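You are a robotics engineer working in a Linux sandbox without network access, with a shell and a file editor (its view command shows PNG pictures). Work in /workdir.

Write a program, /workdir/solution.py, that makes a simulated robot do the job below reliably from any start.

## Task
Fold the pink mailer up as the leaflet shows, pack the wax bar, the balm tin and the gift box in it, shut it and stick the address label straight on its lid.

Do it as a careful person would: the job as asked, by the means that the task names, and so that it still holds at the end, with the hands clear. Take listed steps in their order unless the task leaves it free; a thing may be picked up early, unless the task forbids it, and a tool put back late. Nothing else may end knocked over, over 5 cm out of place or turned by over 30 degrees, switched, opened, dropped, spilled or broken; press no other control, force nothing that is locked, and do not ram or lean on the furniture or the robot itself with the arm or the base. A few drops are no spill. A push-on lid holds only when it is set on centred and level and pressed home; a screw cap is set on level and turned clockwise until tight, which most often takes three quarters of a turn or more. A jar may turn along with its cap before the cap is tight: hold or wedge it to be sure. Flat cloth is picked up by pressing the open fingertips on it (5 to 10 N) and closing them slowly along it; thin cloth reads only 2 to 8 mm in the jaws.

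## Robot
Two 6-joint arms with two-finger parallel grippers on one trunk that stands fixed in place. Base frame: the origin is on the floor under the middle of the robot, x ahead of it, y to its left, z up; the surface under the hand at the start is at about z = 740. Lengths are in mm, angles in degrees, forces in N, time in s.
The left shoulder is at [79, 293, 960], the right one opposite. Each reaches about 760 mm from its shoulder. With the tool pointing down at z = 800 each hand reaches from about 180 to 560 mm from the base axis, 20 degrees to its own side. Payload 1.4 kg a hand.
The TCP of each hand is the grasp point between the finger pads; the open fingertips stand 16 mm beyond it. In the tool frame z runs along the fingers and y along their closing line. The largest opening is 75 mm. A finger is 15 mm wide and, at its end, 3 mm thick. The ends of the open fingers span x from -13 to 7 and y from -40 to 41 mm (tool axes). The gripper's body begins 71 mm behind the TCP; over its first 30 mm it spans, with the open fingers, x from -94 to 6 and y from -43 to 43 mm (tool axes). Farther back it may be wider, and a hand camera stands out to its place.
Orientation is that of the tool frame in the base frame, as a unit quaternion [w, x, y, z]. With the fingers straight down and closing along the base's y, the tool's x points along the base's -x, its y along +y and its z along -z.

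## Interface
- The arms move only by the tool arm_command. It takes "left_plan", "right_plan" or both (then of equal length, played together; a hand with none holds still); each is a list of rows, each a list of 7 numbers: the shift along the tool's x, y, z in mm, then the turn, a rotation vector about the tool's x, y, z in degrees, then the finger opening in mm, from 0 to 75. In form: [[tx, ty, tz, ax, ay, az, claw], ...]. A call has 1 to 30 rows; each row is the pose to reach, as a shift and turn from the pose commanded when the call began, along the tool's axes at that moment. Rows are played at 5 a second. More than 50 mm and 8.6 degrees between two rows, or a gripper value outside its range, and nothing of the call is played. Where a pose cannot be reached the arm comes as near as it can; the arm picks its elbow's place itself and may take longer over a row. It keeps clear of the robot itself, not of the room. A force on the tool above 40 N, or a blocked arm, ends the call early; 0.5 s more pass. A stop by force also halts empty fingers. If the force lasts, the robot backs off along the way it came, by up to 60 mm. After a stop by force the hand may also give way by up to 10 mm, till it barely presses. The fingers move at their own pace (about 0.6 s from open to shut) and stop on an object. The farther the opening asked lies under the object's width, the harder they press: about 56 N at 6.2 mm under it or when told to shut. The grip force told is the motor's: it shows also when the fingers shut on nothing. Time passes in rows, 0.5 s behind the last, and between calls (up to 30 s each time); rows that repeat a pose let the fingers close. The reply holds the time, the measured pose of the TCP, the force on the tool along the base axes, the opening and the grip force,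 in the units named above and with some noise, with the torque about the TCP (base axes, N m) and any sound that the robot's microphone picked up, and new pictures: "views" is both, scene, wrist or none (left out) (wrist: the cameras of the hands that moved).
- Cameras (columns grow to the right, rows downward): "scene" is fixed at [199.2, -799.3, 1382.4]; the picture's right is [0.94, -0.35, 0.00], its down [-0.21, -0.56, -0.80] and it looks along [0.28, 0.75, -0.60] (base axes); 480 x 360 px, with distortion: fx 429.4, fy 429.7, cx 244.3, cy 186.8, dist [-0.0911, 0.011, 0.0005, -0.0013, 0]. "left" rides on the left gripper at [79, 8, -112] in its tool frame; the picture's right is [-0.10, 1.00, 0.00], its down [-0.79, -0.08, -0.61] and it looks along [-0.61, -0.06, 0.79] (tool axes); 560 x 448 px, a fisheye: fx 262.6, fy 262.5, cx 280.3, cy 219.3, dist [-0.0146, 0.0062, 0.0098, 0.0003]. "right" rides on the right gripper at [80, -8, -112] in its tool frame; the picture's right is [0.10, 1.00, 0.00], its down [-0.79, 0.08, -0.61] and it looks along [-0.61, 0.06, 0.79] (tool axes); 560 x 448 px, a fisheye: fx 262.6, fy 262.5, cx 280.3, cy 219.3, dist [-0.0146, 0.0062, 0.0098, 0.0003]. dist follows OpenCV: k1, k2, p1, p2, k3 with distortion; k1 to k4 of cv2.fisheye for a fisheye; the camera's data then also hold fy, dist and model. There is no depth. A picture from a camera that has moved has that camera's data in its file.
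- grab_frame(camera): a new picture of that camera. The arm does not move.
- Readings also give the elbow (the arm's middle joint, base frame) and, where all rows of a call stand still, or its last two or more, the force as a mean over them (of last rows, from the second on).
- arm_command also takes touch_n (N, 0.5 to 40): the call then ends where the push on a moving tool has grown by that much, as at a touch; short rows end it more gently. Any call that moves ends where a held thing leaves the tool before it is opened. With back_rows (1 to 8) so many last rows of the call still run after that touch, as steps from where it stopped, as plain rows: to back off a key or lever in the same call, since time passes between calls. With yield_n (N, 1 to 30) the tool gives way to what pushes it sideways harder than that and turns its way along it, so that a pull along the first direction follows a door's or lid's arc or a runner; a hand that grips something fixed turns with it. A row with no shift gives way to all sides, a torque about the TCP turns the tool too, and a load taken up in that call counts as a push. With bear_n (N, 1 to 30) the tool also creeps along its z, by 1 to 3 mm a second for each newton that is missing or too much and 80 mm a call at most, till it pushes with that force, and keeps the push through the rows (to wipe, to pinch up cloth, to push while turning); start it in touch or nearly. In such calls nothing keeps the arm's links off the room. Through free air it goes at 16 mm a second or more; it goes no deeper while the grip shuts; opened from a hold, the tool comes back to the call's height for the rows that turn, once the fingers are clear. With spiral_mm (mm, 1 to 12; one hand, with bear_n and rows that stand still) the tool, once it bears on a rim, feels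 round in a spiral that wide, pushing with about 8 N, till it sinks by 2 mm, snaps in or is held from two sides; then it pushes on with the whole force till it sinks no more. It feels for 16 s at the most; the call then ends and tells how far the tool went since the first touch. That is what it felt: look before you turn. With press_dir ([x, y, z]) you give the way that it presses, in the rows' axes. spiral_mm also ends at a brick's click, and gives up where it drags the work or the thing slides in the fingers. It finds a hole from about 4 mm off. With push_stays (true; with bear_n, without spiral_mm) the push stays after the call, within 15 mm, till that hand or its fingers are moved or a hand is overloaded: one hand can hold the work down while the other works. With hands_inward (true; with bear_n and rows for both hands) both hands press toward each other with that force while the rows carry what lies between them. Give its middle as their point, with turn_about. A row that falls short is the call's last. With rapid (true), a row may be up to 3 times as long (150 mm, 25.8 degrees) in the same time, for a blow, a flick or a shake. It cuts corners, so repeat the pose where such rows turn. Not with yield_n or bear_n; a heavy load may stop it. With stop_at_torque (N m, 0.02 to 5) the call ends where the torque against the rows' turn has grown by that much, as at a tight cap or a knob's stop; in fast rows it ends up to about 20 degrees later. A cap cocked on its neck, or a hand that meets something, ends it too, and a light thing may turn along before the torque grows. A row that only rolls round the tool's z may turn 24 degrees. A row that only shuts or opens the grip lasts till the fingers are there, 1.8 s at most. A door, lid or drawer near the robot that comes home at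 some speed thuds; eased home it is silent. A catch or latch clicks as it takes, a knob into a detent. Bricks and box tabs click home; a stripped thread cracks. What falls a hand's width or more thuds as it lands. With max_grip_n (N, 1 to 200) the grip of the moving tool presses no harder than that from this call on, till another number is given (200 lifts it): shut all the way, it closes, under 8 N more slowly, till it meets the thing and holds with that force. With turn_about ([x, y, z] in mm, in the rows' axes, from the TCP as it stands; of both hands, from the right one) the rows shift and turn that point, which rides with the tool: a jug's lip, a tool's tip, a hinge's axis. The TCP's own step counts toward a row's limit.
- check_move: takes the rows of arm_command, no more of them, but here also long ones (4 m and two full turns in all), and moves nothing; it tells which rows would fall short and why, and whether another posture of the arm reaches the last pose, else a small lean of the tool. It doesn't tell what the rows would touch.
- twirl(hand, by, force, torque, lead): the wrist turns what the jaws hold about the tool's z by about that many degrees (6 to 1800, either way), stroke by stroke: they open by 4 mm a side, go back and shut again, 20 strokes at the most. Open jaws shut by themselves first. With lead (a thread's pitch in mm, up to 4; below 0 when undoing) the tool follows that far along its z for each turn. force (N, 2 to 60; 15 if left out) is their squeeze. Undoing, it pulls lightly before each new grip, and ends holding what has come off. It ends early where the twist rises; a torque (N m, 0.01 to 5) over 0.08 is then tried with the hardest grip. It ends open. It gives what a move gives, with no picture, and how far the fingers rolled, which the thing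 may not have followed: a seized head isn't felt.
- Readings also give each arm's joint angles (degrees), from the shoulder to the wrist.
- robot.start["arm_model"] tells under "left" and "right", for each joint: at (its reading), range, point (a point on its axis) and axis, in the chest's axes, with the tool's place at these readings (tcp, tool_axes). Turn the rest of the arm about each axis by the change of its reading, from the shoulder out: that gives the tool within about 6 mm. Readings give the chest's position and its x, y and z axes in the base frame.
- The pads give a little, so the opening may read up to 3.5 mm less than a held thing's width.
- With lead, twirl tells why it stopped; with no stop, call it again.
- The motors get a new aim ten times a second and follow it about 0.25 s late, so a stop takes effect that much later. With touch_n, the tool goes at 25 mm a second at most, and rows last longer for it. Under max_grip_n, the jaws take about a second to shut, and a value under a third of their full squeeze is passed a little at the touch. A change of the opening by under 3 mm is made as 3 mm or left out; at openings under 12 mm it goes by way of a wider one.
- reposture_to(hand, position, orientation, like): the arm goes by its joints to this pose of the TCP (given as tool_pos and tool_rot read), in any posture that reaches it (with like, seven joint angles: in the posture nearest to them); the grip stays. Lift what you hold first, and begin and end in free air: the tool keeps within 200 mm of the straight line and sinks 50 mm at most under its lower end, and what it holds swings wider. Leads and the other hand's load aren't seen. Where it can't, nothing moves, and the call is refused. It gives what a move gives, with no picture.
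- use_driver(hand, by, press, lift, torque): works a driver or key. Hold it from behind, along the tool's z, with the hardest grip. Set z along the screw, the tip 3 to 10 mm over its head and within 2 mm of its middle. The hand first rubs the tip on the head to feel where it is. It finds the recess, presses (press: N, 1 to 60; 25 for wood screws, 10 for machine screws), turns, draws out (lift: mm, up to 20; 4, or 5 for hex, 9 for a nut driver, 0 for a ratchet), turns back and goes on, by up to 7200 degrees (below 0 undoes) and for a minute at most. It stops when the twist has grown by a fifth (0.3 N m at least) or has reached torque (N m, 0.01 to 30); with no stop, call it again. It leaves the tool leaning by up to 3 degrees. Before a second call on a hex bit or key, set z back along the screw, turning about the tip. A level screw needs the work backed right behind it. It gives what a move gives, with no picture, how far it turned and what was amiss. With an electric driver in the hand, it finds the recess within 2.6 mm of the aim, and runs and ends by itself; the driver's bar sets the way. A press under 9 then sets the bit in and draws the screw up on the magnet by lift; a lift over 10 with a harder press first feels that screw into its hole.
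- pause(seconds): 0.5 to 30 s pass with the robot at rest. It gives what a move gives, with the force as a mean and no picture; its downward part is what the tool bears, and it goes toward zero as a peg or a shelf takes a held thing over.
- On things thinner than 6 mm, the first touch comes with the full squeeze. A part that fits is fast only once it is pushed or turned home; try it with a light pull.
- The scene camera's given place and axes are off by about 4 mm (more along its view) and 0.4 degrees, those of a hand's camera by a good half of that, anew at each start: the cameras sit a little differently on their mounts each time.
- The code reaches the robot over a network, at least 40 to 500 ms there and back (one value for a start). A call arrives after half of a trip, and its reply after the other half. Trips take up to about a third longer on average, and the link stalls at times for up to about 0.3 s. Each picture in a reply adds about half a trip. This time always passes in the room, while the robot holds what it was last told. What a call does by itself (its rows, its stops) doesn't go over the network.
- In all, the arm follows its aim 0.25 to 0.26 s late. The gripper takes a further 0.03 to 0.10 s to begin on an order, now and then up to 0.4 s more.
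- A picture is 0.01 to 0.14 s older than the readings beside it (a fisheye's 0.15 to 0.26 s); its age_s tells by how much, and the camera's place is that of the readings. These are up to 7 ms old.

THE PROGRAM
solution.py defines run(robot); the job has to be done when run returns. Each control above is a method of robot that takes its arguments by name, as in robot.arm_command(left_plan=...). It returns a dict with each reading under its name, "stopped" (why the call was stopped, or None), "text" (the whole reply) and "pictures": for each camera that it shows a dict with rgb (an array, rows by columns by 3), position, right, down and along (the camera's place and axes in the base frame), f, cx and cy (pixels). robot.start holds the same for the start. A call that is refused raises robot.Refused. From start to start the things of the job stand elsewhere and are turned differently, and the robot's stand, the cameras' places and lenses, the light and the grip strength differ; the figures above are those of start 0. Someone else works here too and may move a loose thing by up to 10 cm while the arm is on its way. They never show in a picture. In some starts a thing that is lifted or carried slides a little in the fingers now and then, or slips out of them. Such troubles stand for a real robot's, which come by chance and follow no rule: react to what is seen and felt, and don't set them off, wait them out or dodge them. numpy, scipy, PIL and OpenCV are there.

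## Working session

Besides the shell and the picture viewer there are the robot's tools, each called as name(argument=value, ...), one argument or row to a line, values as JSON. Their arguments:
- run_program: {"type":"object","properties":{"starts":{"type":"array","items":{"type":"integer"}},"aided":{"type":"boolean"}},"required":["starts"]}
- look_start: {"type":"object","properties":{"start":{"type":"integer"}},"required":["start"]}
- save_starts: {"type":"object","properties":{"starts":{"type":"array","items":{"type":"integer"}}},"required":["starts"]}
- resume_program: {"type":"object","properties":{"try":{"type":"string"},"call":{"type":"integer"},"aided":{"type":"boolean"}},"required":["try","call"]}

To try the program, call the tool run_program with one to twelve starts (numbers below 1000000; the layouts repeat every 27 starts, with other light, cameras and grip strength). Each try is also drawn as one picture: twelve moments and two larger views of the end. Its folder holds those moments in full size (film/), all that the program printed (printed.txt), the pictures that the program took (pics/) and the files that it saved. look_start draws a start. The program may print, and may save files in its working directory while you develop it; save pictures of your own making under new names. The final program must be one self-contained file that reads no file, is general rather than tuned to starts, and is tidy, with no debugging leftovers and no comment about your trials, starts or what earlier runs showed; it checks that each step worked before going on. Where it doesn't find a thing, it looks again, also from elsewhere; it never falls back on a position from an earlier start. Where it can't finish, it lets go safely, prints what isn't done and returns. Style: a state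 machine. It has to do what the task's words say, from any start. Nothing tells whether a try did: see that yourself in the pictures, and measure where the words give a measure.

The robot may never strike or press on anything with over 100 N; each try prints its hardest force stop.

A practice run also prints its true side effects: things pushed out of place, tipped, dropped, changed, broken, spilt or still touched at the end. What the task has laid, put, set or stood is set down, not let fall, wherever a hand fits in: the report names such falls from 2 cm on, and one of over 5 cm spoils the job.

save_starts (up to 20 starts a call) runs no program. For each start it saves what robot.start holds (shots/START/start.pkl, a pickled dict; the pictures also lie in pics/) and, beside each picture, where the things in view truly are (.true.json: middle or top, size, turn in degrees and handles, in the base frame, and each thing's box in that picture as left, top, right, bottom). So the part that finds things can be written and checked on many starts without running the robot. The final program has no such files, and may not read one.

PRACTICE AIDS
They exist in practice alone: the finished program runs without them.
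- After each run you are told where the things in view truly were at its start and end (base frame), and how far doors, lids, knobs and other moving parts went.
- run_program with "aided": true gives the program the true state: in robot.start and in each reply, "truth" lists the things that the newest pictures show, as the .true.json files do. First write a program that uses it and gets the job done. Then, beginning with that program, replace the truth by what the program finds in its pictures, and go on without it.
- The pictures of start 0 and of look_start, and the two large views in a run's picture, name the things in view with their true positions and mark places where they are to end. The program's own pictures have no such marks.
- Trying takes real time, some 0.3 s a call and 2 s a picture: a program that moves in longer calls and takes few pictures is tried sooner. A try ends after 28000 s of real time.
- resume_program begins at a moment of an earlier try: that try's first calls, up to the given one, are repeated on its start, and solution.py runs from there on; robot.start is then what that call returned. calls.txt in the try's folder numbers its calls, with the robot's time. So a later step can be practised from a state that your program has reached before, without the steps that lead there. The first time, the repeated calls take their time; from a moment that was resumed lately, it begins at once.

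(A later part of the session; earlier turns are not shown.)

```bash
cd /workdir && ls src dev exp | head -150 | tr '\n' ' ' && wc -l src/* && cat src/60_fold.py
```

```text
dev: L.sh S.sh build.py cam0.py d.sh dd.sh devlib.py dry.py ed.py flat0.py kin0.py last.sh layouts.pkl layouts.py lib.py lib0.py mock.py mont.py pk.py plot.py t1.py t10.py t11.py t12.py t13.py t14.py t15.py t16.py t17.py t18.py t19.py t2.py t20.py t21.py t22.py t23.py t3.py t30.py t31.py t32.py t4.py t40.py t41.py t42.py t43.py t5.py t50.py t51.py t52.py t53.py t54.py t55.py t56.py t57.py t58.py t59.py t6.py t60.py t61.py t62.py t63.py t64.py t7.py t8.py t9.py tr.py tw.py zoom.py  exp: base.py d1.py dryfull.py e1.py e10.py e11.py e12.py e13.py e14.py e15.py e16.py e17.py e18.py e2.py e3.py e4.py e5.py e6.py e7.py e8.py e9.py from.py full.py scoop.py x.py  src: 10_geom.py 15_view.py 20_arm.py 30_mailer.py 35_room.py 37_track.py 38_wares.py 40_motion.py 45_plan.py 50_job.py 60_fold.py 70_pack.py 80_close.py 85_label.py 90_states.py     99 src/10_geom.py
   114 src/15_view.py
   209 src/20_arm.py
   191 src/30_mailer.py
    92 src/35_room.py
   187 src/37_track.py
   119 src/38_wares.py
   202 src/40_motion.py
    72 src/45_plan.py
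   143 src/50_job.py
   351 src/60_fold.py
    95 src/70_pack.py
   183 src/80_close.py
    93 src/85_label.py
   395 src/90_states.py
  2545 total

# ---------------------------------------------------------------- folding

TOE = np.array([-6.0, 0.0, 15.2])       # the fingertip's corner on its slanted side
HEEL = np.array([6.0, 0.0, 15.2])       # and that on its straight side
PALM = np.array([6.0, 0.0, -71.0])      # the edge of the hand's body between the fingers
CREASE_TORQUE = 1.2                     # N mm for each mm of a crease that is being folded
ROLLING = np.transpose([                # a side wall's roll; the finger's radius and lean, the opening, the effort
    (10, 48, 45, 10, 1), (25, 48, 45, 60, 1), (45, 48, 40, 72, 1), (70, 47, 33, 74, 1),
    (95, 46, 22, 66, 1), (120, 46, 10, 53, 1), (142, 47, 2, 42, 0.6)])


def springs_back_to(angle):
    return 0.56 * max(angle - 12.5, 0)


class Flap:
    """A flat flap, and how a finger raises it: one corner of its tip lifts the edge, the other slips in under it.

    A row holds the flap's angle, the finger's distance from the crease, the hand's twist, pitch and lean,
    the share of the force that acts along the flap, and the opening.
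    """

    def __init__(self, name, across, yaw, length, force, *rows):
        self.name, self.across, self.yaw, self.length, self.force = name, across, yaw, length, force
        self.finger = np.sign(np.cross(Z, PANELS[name][2]) @ turn(Z, yaw)[:3, 1])
        self.table = 0.0        # the height at which the finger has felt the table
        lift = atan2(7.5, length)
        self.landing = (0, length + 8, -8, 0, 6, 0, 60)
        self.lifting = [(0.7 * lift, length, -8, 25, 6, 1, 60), (lift, length, -8, 35, 35, 1, 60),
                        (lift, length, 8, 35, 35, 0.9, 60)]
        self.rows = rows


def front_wall(arm):
    return Flap("front", arm.side * 45, -arm.side * 90, WALL, 7.5,
                (20, 65, 8, 38, 38, 0.9, 60), (35, 62, 4, 40, 38, 0.6, 60), (50, 58, 0, 42, 35, 0.3, 60),
                (70, 52, 0, 45, 25, 0, 30), *[(angle, 50, 0, 45, 10, 0, 20) for angle in (90, 110, 125, 140)])


def back_ear(arm):
    return Flap(arm.name + " back ear", 82, 0, EAR, 5.5,
                (22, 51.5, 8, 35, 38, 0.65, 60), (38, 49, 4, 35, 38, 0.45, 60), (55, 44, 0, 35, 32, 0.15, 60),
                (75, 38, 0, 25, 20, 0, 30), *[(angle, 36, 0, 20, 10, 0, 20) for angle in (95, 115, 135)])


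def side_wall(arm):
    return Flap(arm.name + " outer", 0, 0, SIDE_FLAP, 4.2,
                (11, 133, 8, 35, 42, 0.8, 60), (19, 127, 4, 30, 55, 0.4, 60), (28, 115, 0, 25, 65, 0, 50),
                (40, 100, 0, 25, 65, 0, 50), (55, 96, 0, 25, 58, 0, 50),
                *[(angle, 96, 0, 25, 50, 0, 60) for angle in (70, 85, 96)])


def finished_wall(arm):
    return {f"{arm.name} {part}": 90 for part in ("outer", "top", "inner", "front ear", "back ear")}


class Folder(Finder):

    def along(self, *direction):
        return self.box[:3, :3] @ direction

    def on_panel(self, name, angle, radius, across, **others):
        """A point on a panel's outer face at some fold, the way out from the crease, and the way it folds."""
        _, point, axis, _ = PANELS[name]
        at = panel_poses(self.box, {**self.angles, **others, name: angle})[name]
        out = np.cross(Z, axis)
        return apply(at, point + across * np.abs(axis) + radius * out - CARD / 2 * Z), at[:3, :3] @ out, at[:3, 2]

    def pushing(self, name, angle, radius, across, attitude, opening=None, edgewise=0.0, effort=1.0, **others):
        """The stop at which a hand holds a panel at an angle, against its crease."""
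        point, out, onward = self.on_panel(name, angle, radius, across, **others)
        _, _, axis, outline = PANELS[name]
        force = effort * CREASE_TORQUE * np.ptp(outline @ axis) * min(angle / 12.5, 1) / radius
        return Stop(pose(point, self.box[:3, :3]) @ attitude, opening, force * onward - edgewise * out,
                    {**others, name: angle})

    def pin(self, arm):
        """Hold the mailer down with the open fingertips."""
        def way(y, yaw, pitch):
            return [Stop(self.hand((51, arm.side * y, CARD + 7 * sin(pitch)), -arm.side * yaw, pitch), 60)]

        stop, = way(*self.roomiest(arm, way, (35, 20), (90, 65, 45), (45, 35, 25, 15, 8)))
        self.reach(arm, self.reachable(arm, shift(z=80) @ stop.tool), stop.opening)
        self.move(arm, stop)
        self.press(arm, -23 * Z)
        arm.holding = "floor"

    def unpin(self, *arms, rise=90.0):
        for arm in arms:
            arm.holding = None
        self.together({arm: [Stop(arm.tool), shift(z=8) @ arm.tool] for arm in arms}, stride=3)
        self.together({arm: [self.reachable(arm, shift(z=rise) @ arm.goal)] for arm in arms})

    def drag(self, target):
        """Slide the flat blank with the fingertips of both hands."""
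        def hold(arm, box, yaw, y, lean):
            return box @ hand_pose((0, arm.side * y, CARD + 2), -arm.side * yaw, 12, arm.side * lean)

        ways, holds = {}, {}
        for arm in self.arms:
            choice = self.roomiest(arm, lambda *choice: [Stop(hold(arm, box, *choice), 0) for box in (self.box, target)],
                                   (15, 45, 70), (140, 120, 105), (0, 15))
            first, last, holds[arm] = [hold(arm, box, *choice) for box in (self.box, target, pose())]
            self.reach(arm, shift(z=40) @ first, 0)
            way = apply(last, TIP) - apply(first, TIP)
            push = 3.7 * way / max(np.linalg.norm(way), 4) - 7 * Z
            ways[arm] = [first, *[Stop(first, push=-7 * Z)] * 2, Stop(first, push=push), Stop(last, push=push)]
        self.together(ways, stride=8, twist=2)
        self.steer({arm: way[-1:] * 4 for arm, way in ways.items()}, leeway=40)
        left, right = [apply(arm.tool, TIP) for arm in self.arms]
        self.box = on_table(*left[:2], atan2(*(left - right)[1::-1]) - 90) @ shift(y=-apply(holds[self.left], TIP)[1])
        self.note('dragged')
        self.unpin(*self.arms)

    def slide(self, arm, target):
        """Move the blank by its raised front wall."""
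        wall = self.angles["front"]

        def way(pitch):
            upright = hand_pose((-HALF_DEPTH, arm.side * 30, 45), -arm.side * 90, pitch)
            return [Stop(self.box @ turn(Y, wall - 90, PANELS["front"][1]) @ upright, 36, angles={"front": wall})]

        grasp, = way(*self.roomiest(arm, way, (30, 20, 40)))
        self.reach(arm, grasp.tool @ shift(z=-45), 36)
        self.move(arm, grasp)
        self.grip(arm, 0, max_grip_n=45)
        self.holds(arm, "front", 1, 5)
        self.carry(target)
        self.let_go(arm)

    def under(self, flap, angle, radius, twist, pitch, lean, share, opening, effort=1.0, down=0.0):
        """The stop of a hand for a row of a flap."""
        attitude = hand_pose((0, 0, flap.table), flap.yaw + flap.finger * twist, pitch, -flap.finger * lean,
                             TOE + flap.finger * opening / 2 * Y)
        stop = self.pushing(flap.name, angle, radius, flap.across, attitude, opening,
                            share * flap.force * (1 + 0.1 * self.attempt), effort)
        stop.push -= down * Z
        return stop

    def scoop(self, arm, flap):
        """Feel for the table beside a flat flap, push against its edge, and fold it up."""
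        def toe():
            """How far the fingertip's corner is beyond the flap's edge, and how high."""
            edge, out, _ = self.on_panel(flap.name, 0, flap.length, flap.across)
            return np.array([out, Z]) @ (apply(arm.tool, TOE + flap.finger * arm.width / 2 * Y) - edge)

        beside = self.under(flap, *flap.landing)
        self.reach(arm, self.reachable(arm, shift(z=40) @ beside.tool), beside.opening)
        self.move(arm, beside, stride=15)
        self.press(arm, -5 * Z)
        flap.table = np.clip(toe()[1], -3, 3)
        self.move(arm, *[self.under(flap, 0, flap.length - 1, -8, 0, 6, share, 60, down=down) for share, down in (
            (0.3, 5), (0.6, 5), (0.8, 4.5), (1, 4), (1, 3), (1, 2), (1, 2))], stride=3)
        self.note(('toe', round(float(flap.table), 1), *toe().round(1).tolist()))
        self.move(arm, *[self.under(flap, *row) for row in flap.lifting], stride=4, twist=2)
        self.note('under')
        if np.hypot(*toe() + (flap.length, 0)) < flap.length - 17 and self.angles.get(flap.name, 0) < 3:
            raise Trouble(f"the {flap.name} has slipped off the finger")
        self.move(arm, *[self.under(flap, *row) for row in flap.rows], stride=5 + flap.length / 50)
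        self.note('over')

    def raise_front(self, arm):
        flap = front_wall(arm)
        self.scoop(arm, flap)
        self.insist([arm], self.on_panel("front", 140, 0, 0)[2], 9)
        self.call("pause", seconds=4)
        self.move(arm, *[self.under(flap, angle, 50, 0, 45, 10, 0, 20, 0) for angle in (120, 95, 72)], stride=10)
        self.angles["front"] = springs_back_to(140)
        self.move(arm, shift(z=45) @ arm.goal)

    def sweep(self, arm, name, across, length=EAR, peak=135, seconds=5):
        """Fold in an ear or a wing that stands free in the air, with the inner face of a finger."""
        parent = inverse(self.box) @ panel_poses(self.box, self.angles)[PANELS[name][0]]
        tilt = atan2(parent[2, 0], parent[0, 0])

        def stop(pitch, wedge, angle, radius, opening, effort=1.0):
            corner = (6 * np.sign(pitch - tilt), arm.side * opening / 2, 15.2)
            attitude = pose(axes=parent[:3, :3]) @ hand_pose((0, 0, 0), 0, pitch - tilt, -arm.side * wedge, corner)
            result = self.pushing(name, angle, radius, across, attitude, opening, 0, effort)
            result.angles = {name: max(angle, 0)}
            return result

        def way(pitch, wedge):
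            return [stop(pitch, wedge, -10, length + 6, 24, 0), stop(pitch, wedge, -10, length - 6, 24, 0),
                    stop(pitch, wedge, 10, length - 9, 24), stop(pitch, wedge, 35, length - 13, 24),
                    *[stop(pitch, np.interp(angle, (35, 95), (wedge, 5)), angle, length - 15, 24)
                      for angle in steps(35, peak, 20)]]

        pitch, wedge = self.roomiest(arm, way, (20, 10, 30, 0, 40), (50, 40))
        stops = way(pitch, wedge)
        self.reach(arm, pose(self.along(0, arm.side * 15, 10)) @ stops[0].tool, 24)
        self.move(arm, *stops, stride=8)
        self.note('swept')
        self.insist([arm], self.on_panel(name, peak, 0, 0)[2], 5)
        self.call("pause", seconds=seconds)
        rest = springs_back_to(peak)
        self.move(arm, *[stop(pitch, 10, angle, length - 15, 40, 0) for angle in steps(peak, rest - 12, 20)], stride=12)
        self.angles[name] = rest
        self.move(arm, Stop(arm.goal @ shift(z=-50), angles={name: rest}))

    def fold_flat_ear(self, arm):
        flap = back_ear(arm)
        self.scoop(arm, flap)
        self.insist([arm], self.on_panel(flap.name, 135, 0, 0)[2], 5)
        self.move(arm, *[self.under(flap, angle, 36, 0, 20, 10, 0, 30, 0) for angle in (115, 90, 62)], stride=10)
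        self.angles[flap.name] = springs_back_to(135)
        self.move(arm, arm.goal @ shift(z=-45))

    def on_ear(self, arm, wall, angle, opening=None, down=0.0):
        """The stop of a hand that holds a wall's ear by the faces, at an angle of that wall."""
        _, point, axis, _ = PANELS[wall]
        return Stop(self.box @ turn(axis, angle - 90, point) @ arm.upright, opening, -down * Z,
                    {wall: angle, f"{arm.name} {wall} ear": 90})

    def take_ear(self, arm, wall):
        """Straddle an ear, however it splays, bring it square and grip it."""
        def way(pitch):
            arm.upright = hand_pose((x, arm.side * EAR_AT, z), 0, pitch)
            grasp = self.on_ear(arm, wall, self.angles.get(wall, 0), 24)
            upright = [self.on_ear(arm, wall, 89, 0)] * (wall == "front")
            return [*[Stop(pose(part * splay) @ grasp.tool @ shift(z=-back), 40, angles=grasp.angles)
                      for part, back in ((0.8, 40), (0.6, 0))], grasp, *upright]

        x, z, pitches = (28, 33, range(50, 121, 5)) if wall == "back" else (-25, 36, range(15, 41, 5))
        splay = self.along(0, arm.side * EAR * cos(self.angles[f"{arm.name} {wall} ear"]), 0)
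        above, astride, grasp, *_ = way(*self.roomiest(arm, way, pitches))
        self.reach(arm, above.tool, above.opening)
        self.move(arm, astride, grasp)
        self.grip(arm, 0, max_grip_n=45)
        self.note('gripped')
        self.holds(arm, "ear", 1, 5)

    def heave(self, arm, wall, angle, down):
        """Turn a wall by the ear that a hand holds, as far as the hand has room."""
        first = self.on_ear(arm, wall, self.angles.get(wall, 0))
        arm.upright = arm.upright @ inverse(first.tool) @ arm.goal
        stops = [self.on_ear(arm, wall, part, None, down) for part in steps(first.angles[wall], angle, 3)]
        stops[1:] = itertools.takewhile(lambda stop: self.leeway(arm, [stop]) > 4, stops[1:])
        self.move(arm, *stops, twist=4)
        self.angles.update(stops[-1].angles)
        self.note(('heaved', round(self.angles[wall])))
        return self.angles[wall]

    def carry(self, target):
        """Move the mailer by what the hands hold of it."""
        change, lift, self.box = target @ inverse(self.box), shift(z=5), target
        self.together({arm: [lift @ arm.tool, lift @ change @ arm.tool, Stop(change @ arm.tool, push=arm.push)]
                       if arm.holding else [arm.goal, self.lookout(arm), self.lookout(arm)]
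                       for arm in self.arms}, stride=10, twist=2)
        self.note('carried')

    def hold_ears(self, arm):
        """Stand the fingertips on the floor, and shut them on the ends of both ears of a side."""
        ears = {f"{arm.name} {part}": angle for part, angle in (("front ear", 90), ("back ear", 90), ("outer", 30))}
        outside, astride, low = [self.hand((15, arm.side * y, z), 0, 33) for y, z in ((94, 25), (EAR_AT, 20), (EAR_AT, 6))]
        self.reach(arm, outside @ shift(z=-65), 36)
        self.move(arm, Stop(outside, angles=ears), Stop(astride, 12), stride=12)
        self.move(arm, low, Stop(low, push=-7 * Z), stride=4)
        self.grip(arm, 0, max_grip_n=45)
        self.note('shut')
        self.holds(arm, "ears", 1, 6)
        self.press(arm, -12 * Z)
        self.note('firm')

    def holds(self, arm, part, least, most):
        """Check by the opening that the fingers have shut on as much card as they should."""
        arm.holding = part if least <= arm.width <= most or DRY else None
        if not arm.holding:
            raise Trouble(f"the {arm.name} hand has shut on {arm.width:.0f} mm")

    def let_go(self, arm, opening=36, rise=45):
        if arm.holding == "floor":
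            return self.unpin(arm)
        arm.holding = None
        self.move(arm, Stop(arm.tool))
        arm.contact = TIP
        self.grip(arm, opening)
        self.move(arm, self.reachable(arm, arm.goal @ shift(z=-rise)))

    def raise_side(self, arm):
        flap = side_wall(arm)
        self.scoop(arm, flap)
        self.move(arm, *[self.under(flap, angle, radius, 0, 25, 60, 0, 60, 0)
                         for angle, radius in ((80, 100), (60, 100), (38, 105), (35, 160))])
        self.angles[flap.name] = springs_back_to(93)

    def roll_side(self, arm):
        """Roll a side wall down over the ears with one finger while the other backs it."""
        side = arm.name

        def stop(outer, roll):
            top = np.interp(roll, (0, 25, 100, 160), (0, 13, 65, 80))
            radius, lean, opening, effort = [np.interp(roll, ROLLING[0], values) for values in ROLLING[1:]]
            attitude = hand_pose((0, 0, 0), 0, 48, -arm.side * min(lean + 0.6 * (90 - outer), 45),
                                 (5, -arm.side * opening / 2, 15.2))
            return self.pushing(side + " inner", roll - top, radius, 28, attitude, opening, 0, effort * (roll > rolled),
                                **{side + " outer": outer, side + " top": top})

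        raised, rolled = self.angles[side + " outer"], min(self.rolled(arm), 110)
        first = stop(raised - 10, 0.8 * rolled)
        self.reach(arm, first.tool @ shift(z=-45), first.opening)
        self.move(arm, first, *[stop(outer, rolled + 10) for outer in steps(raised, 90, 20)], stride=12)
        self.note('upright')
        self.move(arm, *[stop(90, roll) for roll in ROLLING[0] if roll > rolled + 12], stride=6)
        self.note('rolled')

    def rolled(self, arm):
        return max(sum(self.angles.get(f"{arm.name} {part}", 0) for part in ("top", "inner")), 0)

    def lock(self, *names):
        self.locked.update(names)
        self.angles.update(dict.fromkeys(names, 90))

    def astride(self, arm, opening):
        """The stop of a hand that has a rolled wall between its fingers and its palm on top."""
        return Stop(self.hand((34, arm.side * (95 - opening / 2), 20), 0, 50), opening, -3 * Z, finished_wall(arm))

    def square_wall(self, arm):
        arm.contact = PALM
        self.move(arm, self.astride(arm, 38), stride=4)
        self.press(arm, -24 * Z)
        self.note('squared')
        self.press(arm, -3 * Z)
        self.move(arm, self.astride(arm, 12), stride=2)

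    def press_tabs(self, arm, *forces):
        """Pinch the rolled wall flat and press it down; tells whether its tabs have clicked home."""
        for force in forces:
            self.press(arm, -3 * Z)
            self.grip(arm, 0, max_grip_n=45)
            self.note('pinched')
            if not 6 < arm.width < 30 and not DRY:
                raise Trouble(f"the {arm.name} wall is not between the fingers")
            self.grip(arm, max(arm.width + 3, 16))
            self.press(arm, -force * Z)
            self.note(force)
            if self.clicks > 1 or DRY:
                return True
        return False

    def keep_wall(self, arm):
        """Take a wall that has clicked home by its faces."""
        grasp = self.hand((30, arm.side * 89.8, 36), 0, 40)
        if np.linalg.norm(difference(arm.goal, grasp)) > 60:
            self.reach(arm, grasp @ shift(z=-70), 36)
        self.move(arm, Stop(arm.tool), grasp, stride=6)
        arm.contact = TIP
        self.grip(arm, 0, max_grip_n=45)
        self.press(arm, -8 * Z)
        self.holds(arm, "wall", 6, 12)
```

```bash
cd /workdir && cat src/90_states.py
```

```text
# ---------------------------------------------------------------- the states

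ROOM_TO_ROLL = block((-70, 70), (-245, 245), (50, 110))
ROOM_TO_SHUT = block((-70, 100), (-200, 200), (50, 110))
ROOM_TO_PICK = block((-60, 60), (-52, 52), (70, 250))


class Machine(Labeller):
    """Each state does one step of the job, checks it, and gives the next state.

    A state that raises Trouble is entered again after the hands have made room and looked anew.
    """

    TRIES = 4

    def work(self):
        state, failures = self.finding_the_mailer, Counter()
        while state:
            try:
                self.attempt = failures[state]
                state = state()
                self.reached(state)
            except (Trouble, self.robot.Refused) as trouble:
                if state != self.making_room:
                    self.interrupted = state
                if isinstance(trouble, Slipped):
                    self.left.held, self.right.held = {}, {}
                print(f"Trouble while {self.interrupted.__name__.replace('_', ' ')}: {trouble}.")
                failures[self.interrupted] += 1
                state = self.making_room if failures[self.interrupted] < self.TRIES else self.giving_up

    def back_off(self, arm):
        """Ease off, open the fingers and draw a hand out of the mailer."""
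        arm.holding = None
        if apply(arm.tool, TIP)[2] < TABLE_Z + 165 or arm.width < 70:
            self.let_go(arm, np.clip(arm.width + 12, 36, 75))
            self.move(arm, self.reachable(arm, shift(z=40) @ arm.goal))

    def making_room(self):
        idle = [arm for arm in self.arms if not (arm.holding and arm.width > 0.8) and not arm.held]
        for arm in idle:
            self.back_off(arm)
        if self.interrupted != self.finding_the_mailer:
            self.inspect(*idle, unsure=self.touched)
        return self.interrupted

    def giving_up(self):
        print(f"Not done: {self.interrupted.__name__.replace('_', ' ')}, and the steps after it.")
        for arm in self.arms:
            with suppress(Trouble, self.robot.Refused):
                for _, held in arm.held.values():
                    self.move(arm, shift(z=TRAY_Z - (arm.tool @ held)[2, 3]) @ arm.goal, stride=6)
            with suppress(Trouble, self.robot.Refused):
                self.back_off(arm)
        return None

    def expect(self, name, least, most=180):
        if not least <= self.angles.get(name, 0) <= most:
            raise Trouble(f"the {name} stands at {self.angles.get(name, 0):.0f} degrees")

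    def lacks(self, name, least):
        return self.angles.get(name, 0) < least

    def best_place(self, works=(), room=None, wares=(), yaws=(0,), nearest=0):
        """The handiest place at which the mailer, a room round it and the hands at their stops keep clear of things.

        It leaves room to pick the wares. Also tells whether the present place will do as well.
        """
        solids = {**mailer_solids(self.box, self.angles), **({"room": (room, self.box)} if room else {})}
        taken = {**self.things, **{ware: (ROOM_TO_PICK, pose(self.wares[ware][:3, 3])) for ware in wares}}

        def leeway(change, least):
            if change is not changes[0]:
                least = 2 * gap({name: (solid, change @ at) for name, (solid, at) in solids.items()},
                                taken, least / 2 + 1)[0] - 2
            for arm, stop in works:
                if least > -20:
                    hand = arm_solids(arm, change @ stop.tool, stop.opening)
                    least = gap(hand, self.things, gap(hand, PLATFORM, least + 5)[0] - 5)[0]
            return least

        places = np.array([self.box] + [on_table(x, y, yaw) for x in range(350, 471, 10) if x >= nearest
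                                        for y in range(-170, 120, 8) for yaw in yaws])
        changes = list(places @ inverse(self.box))
        ease = np.min([[18] * len(places)] + [arm.margin(changes @ stop.tool) + 4 for arm, stop in works], 0) * 1.0
        x, y = places[:, :2, 3].T
        costs = 2 * np.abs(x - 420) + np.abs(y + 10) + 6 * np.abs([heading(place) for place in places])
        best = None
        for i in np.argsort((costs - 30 * ease)[1:]) + 1:
            if best is None or costs[i] - 30 * ease[i] < costs[best] - 30 * ease[best]:
                ease[i] = leeway(changes[i], ease[i])
                best = min(i, best or i, key=lambda k: costs[k] - 30 * ease[k])
        present = leeway(changes[0], ease[0])
        log('   place', np.r_[places[best, :2, 3], heading(places[best]), present, ease[best]].round())
        return places[best], present > min(ease[best], 10) - 4 and x[0] >= nearest - 5

    def place_for(self, arm, flap, **limits):
        rows = [flap.landing, flap.lifting[1], *flap.rows[:4]]
        return self.best_place([(arm, self.under(flap, *row)) for row in rows], **limits)

    def centre_mailer(self, room, wares=()):
        """Carry the mailer, which the hands hold, to its best place."""
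        target, _ = self.best_place(room=room, wares=wares)
        if np.abs(difference(self.box, target) * (1, 1, 0, 0, 0, 4)).max() > 12:
            self.carry(target)

    def shift_mailer(self):
        """Move the open mailer by a side wall, if it is in the way or out of place."""
        self.inspect(*self.arms)
        target, _ = self.best_place(room=ROOM_TO_SHUT, wares=set(WARES) - self.packed)
        if np.abs(difference(self.box, target) * (1, 0.7, 0, 0, 0, 3.5)).max() > 14:
            self.take_wall(self.right)
            self.carry(target)
            self.let_go(self.right)
            self.inspect(*self.arms)

    def make_way(self, arm, flap):
        """Bring the blank to where a hand can raise a flap, and pin it with the other hand."""
        other = self.other(arm)
        if arm.holding:
            self.let_go(arm)
            self.inspect(*self.arms)
        target, will_do = self.place_for(arm, flap, yaws=(0, arm.side * 8, arm.side * 16))
        if not will_do:
            if other.holding:
                self.let_go(other)
            self.slide(self.right, target)
            self.inspect(*self.arms)
        self.keep_pinned(other)

    def keep_pinned(self, arm):
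        if not arm.holding:
            self.pin(arm)
            self.inspect(self.other(arm))

    def ensure(self, arm, name, least, fold, *how):
        """Make a fold unless it is there, and check it."""
        if self.lacks(name, least):
            fold(arm, *how)
            self.inspect(arm, unsure=[name])
        self.expect(name, least)

    def finding_the_mailer(self):
        self.find_mailer()
        self.calibrate()
        self.table_edge = self.box[0, 3] - 142
        stand, clarity = find_stand([self.sight(arm) for arm in self.arms], self.box)
        log('stand', stand[:2, 3], heading(stand), clarity)
        if clarity > 0.25:
            self.things["leaflet"] = STAND, stand
        return self.finding_the_other_things

    def finding_the_other_things(self):
        self.find_wares(WARES)
        x, y = self.wares[GIFT][:2, 3] - self.wares[TIN][:2, 3]
        self.things["tray"] = TRAY, on_table(*self.wares[WAX][:2, 3], atan2(y, x))
        self.find_label()
        return self.placing_the_blank

    def placing_the_blank(self):
        """The finger needs some table in front of the blank, so this comes no nearer than it was laid."""
        self.inspect(*self.arms)
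        for _ in range(3):
            target, will_do = self.place_for(self.right, front_wall(self.right), nearest=min(self.table_edge + 140, 470))
            if will_do and abs(heading(self.box)) < 12:
                return self.raising_the_front_wall
            self.drag(target)
            self.inspect(*self.arms)
        raise Trouble("the blank does not come along")

    def raising_the_front_wall(self):
        if self.attempt and self.left.holding and self.lacks("front", 5):
            self.table_edge += 15
            self.let_go(self.left)
            return self.placing_the_blank
        self.keep_pinned(self.left)
        self.ensure(self.right, "front", 60, self.raise_front)
        return self.folding_the_right_ears

    def fold_ears(self, arm):
        self.make_way(arm, back_ear(arm))
        self.ensure(arm, arm.name + " front ear", 58, self.sweep, arm.name + " front ear", -85)
        self.ensure(arm, arm.name + " back ear", 58, self.fold_flat_ear)

    def folding_the_right_ears(self):
        self.fold_ears(self.right)
        return self.folding_the_left_ears

    def folding_the_left_ears(self):
        self.fold_ears(self.left)
        return self.raising_the_left_side

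    def fold_side(self, arm):
        if self.lacks(arm.name + " outer", 22):
            self.make_way(arm, side_wall(arm))
        self.ensure(arm, arm.name + " outer", 22, self.raise_side)

    def raising_the_left_side(self):
        self.fold_side(self.left)
        return self.raising_the_right_side

    def raising_the_right_side(self):
        self.fold_side(self.right)
        self.let_go(self.left)
        self.inspect(self.left)
        return self.raising_the_back_wall

    def raising_the_back_wall(self):
        """The hands take turns at the back ears; each turns the wall as far as its wrist goes."""
        arm = self.left if self.right.holding else self.right
        other = self.other(arm)
        if not arm.holding:
            self.take_ear(arm, "back")
        if other.holding:
            self.centre_mailer(ROOM_TO_ROLL)
            self.let_go(other)
            self.inspect(other)
        angle = self.heave(arm, "back", 88, 7)
        self.inspect(other, unsure=["back"])
        self.expect("back", angle - 15)
        if angle < 20:
            raise Trouble("the back wall does not come up")
        return self.standing_the_walls_upright if arm is self.left and angle > 78 else self.raising_the_back_wall

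    def standing_the_walls_upright(self):
        """The side walls fit only while the front and back walls lean out a little."""
        if not self.left.holding:
            return self.raising_the_back_wall
        if not 83 < self.angles["front"] < 89:
            self.take_ear(self.right, "front")
            self.heave(self.right, "front", *((89, 3) if self.lacks("front", 86) else (85, 0)))
            self.let_go(self.right)
            self.inspect(self.right, unsure=["front"])
            self.expect("front", 81, 89.5)
        self.hold_ears(self.right)
        self.let_go(self.left)
        self.inspect(self.left, unsure=["front", "back", "left outer"])
        return self.leaning_the_lid_back

    def leaning_the_lid_back(self):
        if not self.right.holding:
            return self.raising_the_back_wall
        if not self.lacks("lid", -12):
            self.lean_lid(self.left)
            self.inspect(self.left, unsure=["lid"])
        self.expect("lid", -45, -12)
        return self.rolling_the_left_wall

    def finish_wall(self, arm):
        """Roll a side wall in and press it till it clicks, if need be with the other hand's hold eased."""
        other = self.other(arm)
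        if arm.name + " inner" not in self.locked:
            if self.clicks < 2:
                self.roll_side(arm)
                self.square_wall(arm)
            if self.clicks < 2 and not self.press_tabs(arm, 14):
                if other.holding == "ears":
                    self.move(other, Stop(shift(z=3) @ other.tool, push=3 * Z))
                elif other.holding:
                    self.let_go(other, rise=70)
                if not self.press_tabs(arm, 20, 26) and not self.clicks:
                    raise Trouble("the tabs do not click home")
            self.lock(*finished_wall(arm))
            self.clicks = 0
        if not arm.holding:
            self.keep_wall(arm)

    def rolling_the_left_wall(self):
        if not self.right.holding and "left inner" not in self.locked:
            return self.raising_the_back_wall
        self.finish_wall(self.left)
        if self.right.holding:
            self.let_go(self.right)
        self.inspect(self.right, unsure=["right outer"])
        return self.rolling_the_right_wall

    def rolling_the_right_wall(self):
        if not self.left.holding:
            self.keep_wall(self.left)
            self.inspect(self.right)
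        self.finish_wall(self.right)
        self.lock("front", "back")
        self.centre_mailer(ROOM_TO_SHUT, WARES)
        for arm, rise in ((self.right, 100), (self.left, 70)):
            if arm.holding:
                self.let_go(arm, rise=rise)
        return self.packing

    def packing(self):
        if self.left.held:
            ware = next(ware for ware in WARES if ware.name in self.left.held)
        else:
            ware = next(ware for ware in WARES if ware not in self.packed)
            if self.attempt:
                self.shift_mailer()
            self.find_wares([ware], self.wares[ware][:2, 3])
            self.pick(self.left, ware)
        self.inspect(self.right)
        self.put(self.left, ware)
        self.count_contents(self.left)
        if ware not in self.packed:
            raise Trouble(f"the {ware.name} does not lie in its place")
        return self.packing if len(self.packed) < len(WARES) else self.folding_the_wings

    def folding_the_wings(self):
        for arm in self.arms:
            if arm.holding:
                self.let_go(arm)
        self.shift_mailer()
        if any(self.lacks(wing, 50) for wing in WINGS):
            self.turn_wings()
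            self.inspect(*self.arms, unsure=["lid", *WINGS])
        for wing in WINGS:
            self.expect(wing, 50)
        return self.squaring_the_wings

    def squaring_the_wings(self):
        """Creased far enough, the wings spring back to stand square, and then fit between the side walls."""
        peaks = dict.fromkeys(self.arms, 151 + 3 * self.attempt)
        for _ in range(3):
            self.squeeze_wings(peaks)
            self.inspect(*self.arms, unsure=["lid", *WINGS])
            if not any(self.lacks(wing, 85) for wing in WINGS):
                return self.creasing_the_tuck_flap
            peaks = {arm: min(peak + 1.3 * (90 - self.angles[arm.name + " wing"]), 166) for arm, peak in peaks.items()}
        raise Trouble("the wings do not stay square")

    def steady_mailer(self):
        if not self.left.holding:
            self.take_wall(self.left)
            self.inspect(self.right)

    def creasing_the_tuck_flap(self):
        self.steady_mailer()
        if self.lacks("tuck", 50):
            self.crease_tuck(self.right)
            self.inspect(self.right, unsure=["lid", "tuck"])
        self.expect("tuck", 50)
        return self.tucking_the_flap_in

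    def tucking_the_flap_in(self):
        if self.left.holding:
            self.let_go(self.left)
        self.inspect(*self.arms, unsure=["lid", "tuck"])
        self.lock(*WINGS)
        if self.lacks("lid", 66):
            self.pinch_ridge(self.right)
            self.lower_ridge(self.right)
            self.push_home(self.right)
            self.inspect(*self.arms, unsure=["lid", "tuck"])
        self.expect("lid", 66)
        return self.pressing_the_lid_shut

    def pressing_the_lid_shut(self):
        if self.lacks("lid", 66):
            return self.tucking_the_flap_in
        self.ensure(self.right, "lid", 86, self.press_lid)
        return self.taking_the_label

    def taking_the_label(self):
        self.find_label()
        turned = heading(self.box) > 12
        try:
            self.take_label(self.right, -5 if turned else 6)
        except NoRoom:
            if turned:
                raise
            return self.turning_the_mailer
        return self.sticking_the_label_on

    def turning_the_mailer(self):
        """The wrist cannot turn the label far to the right, so the mailer is turned to meet it."""
        self.turn_mailer(20 - heading(self.box))
        self.inspect(*self.arms)
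        if heading(self.box) <= 12:
            raise Trouble("the mailer does not turn")
        return self.pressing_the_lid_shut

    def sticking_the_label_on(self):
        if not self.right.held:
            return self.taking_the_label if self.label_on_lid() is None else self.smoothing_the_label
        self.lay_label(self.right)
        return self.smoothing_the_label

    def smoothing_the_label(self):
        self.smooth_label(self.left)
        self.inspect(self.right, self.left)
        offset = self.label_on_lid()
        if offset is None:
            raise Trouble("the label is not on the lid")
        if abs(offset[5]) > 8:
            print(f"Not done: the label sticks {abs(offset[5]):.0f} degrees askew.")
        return None
```

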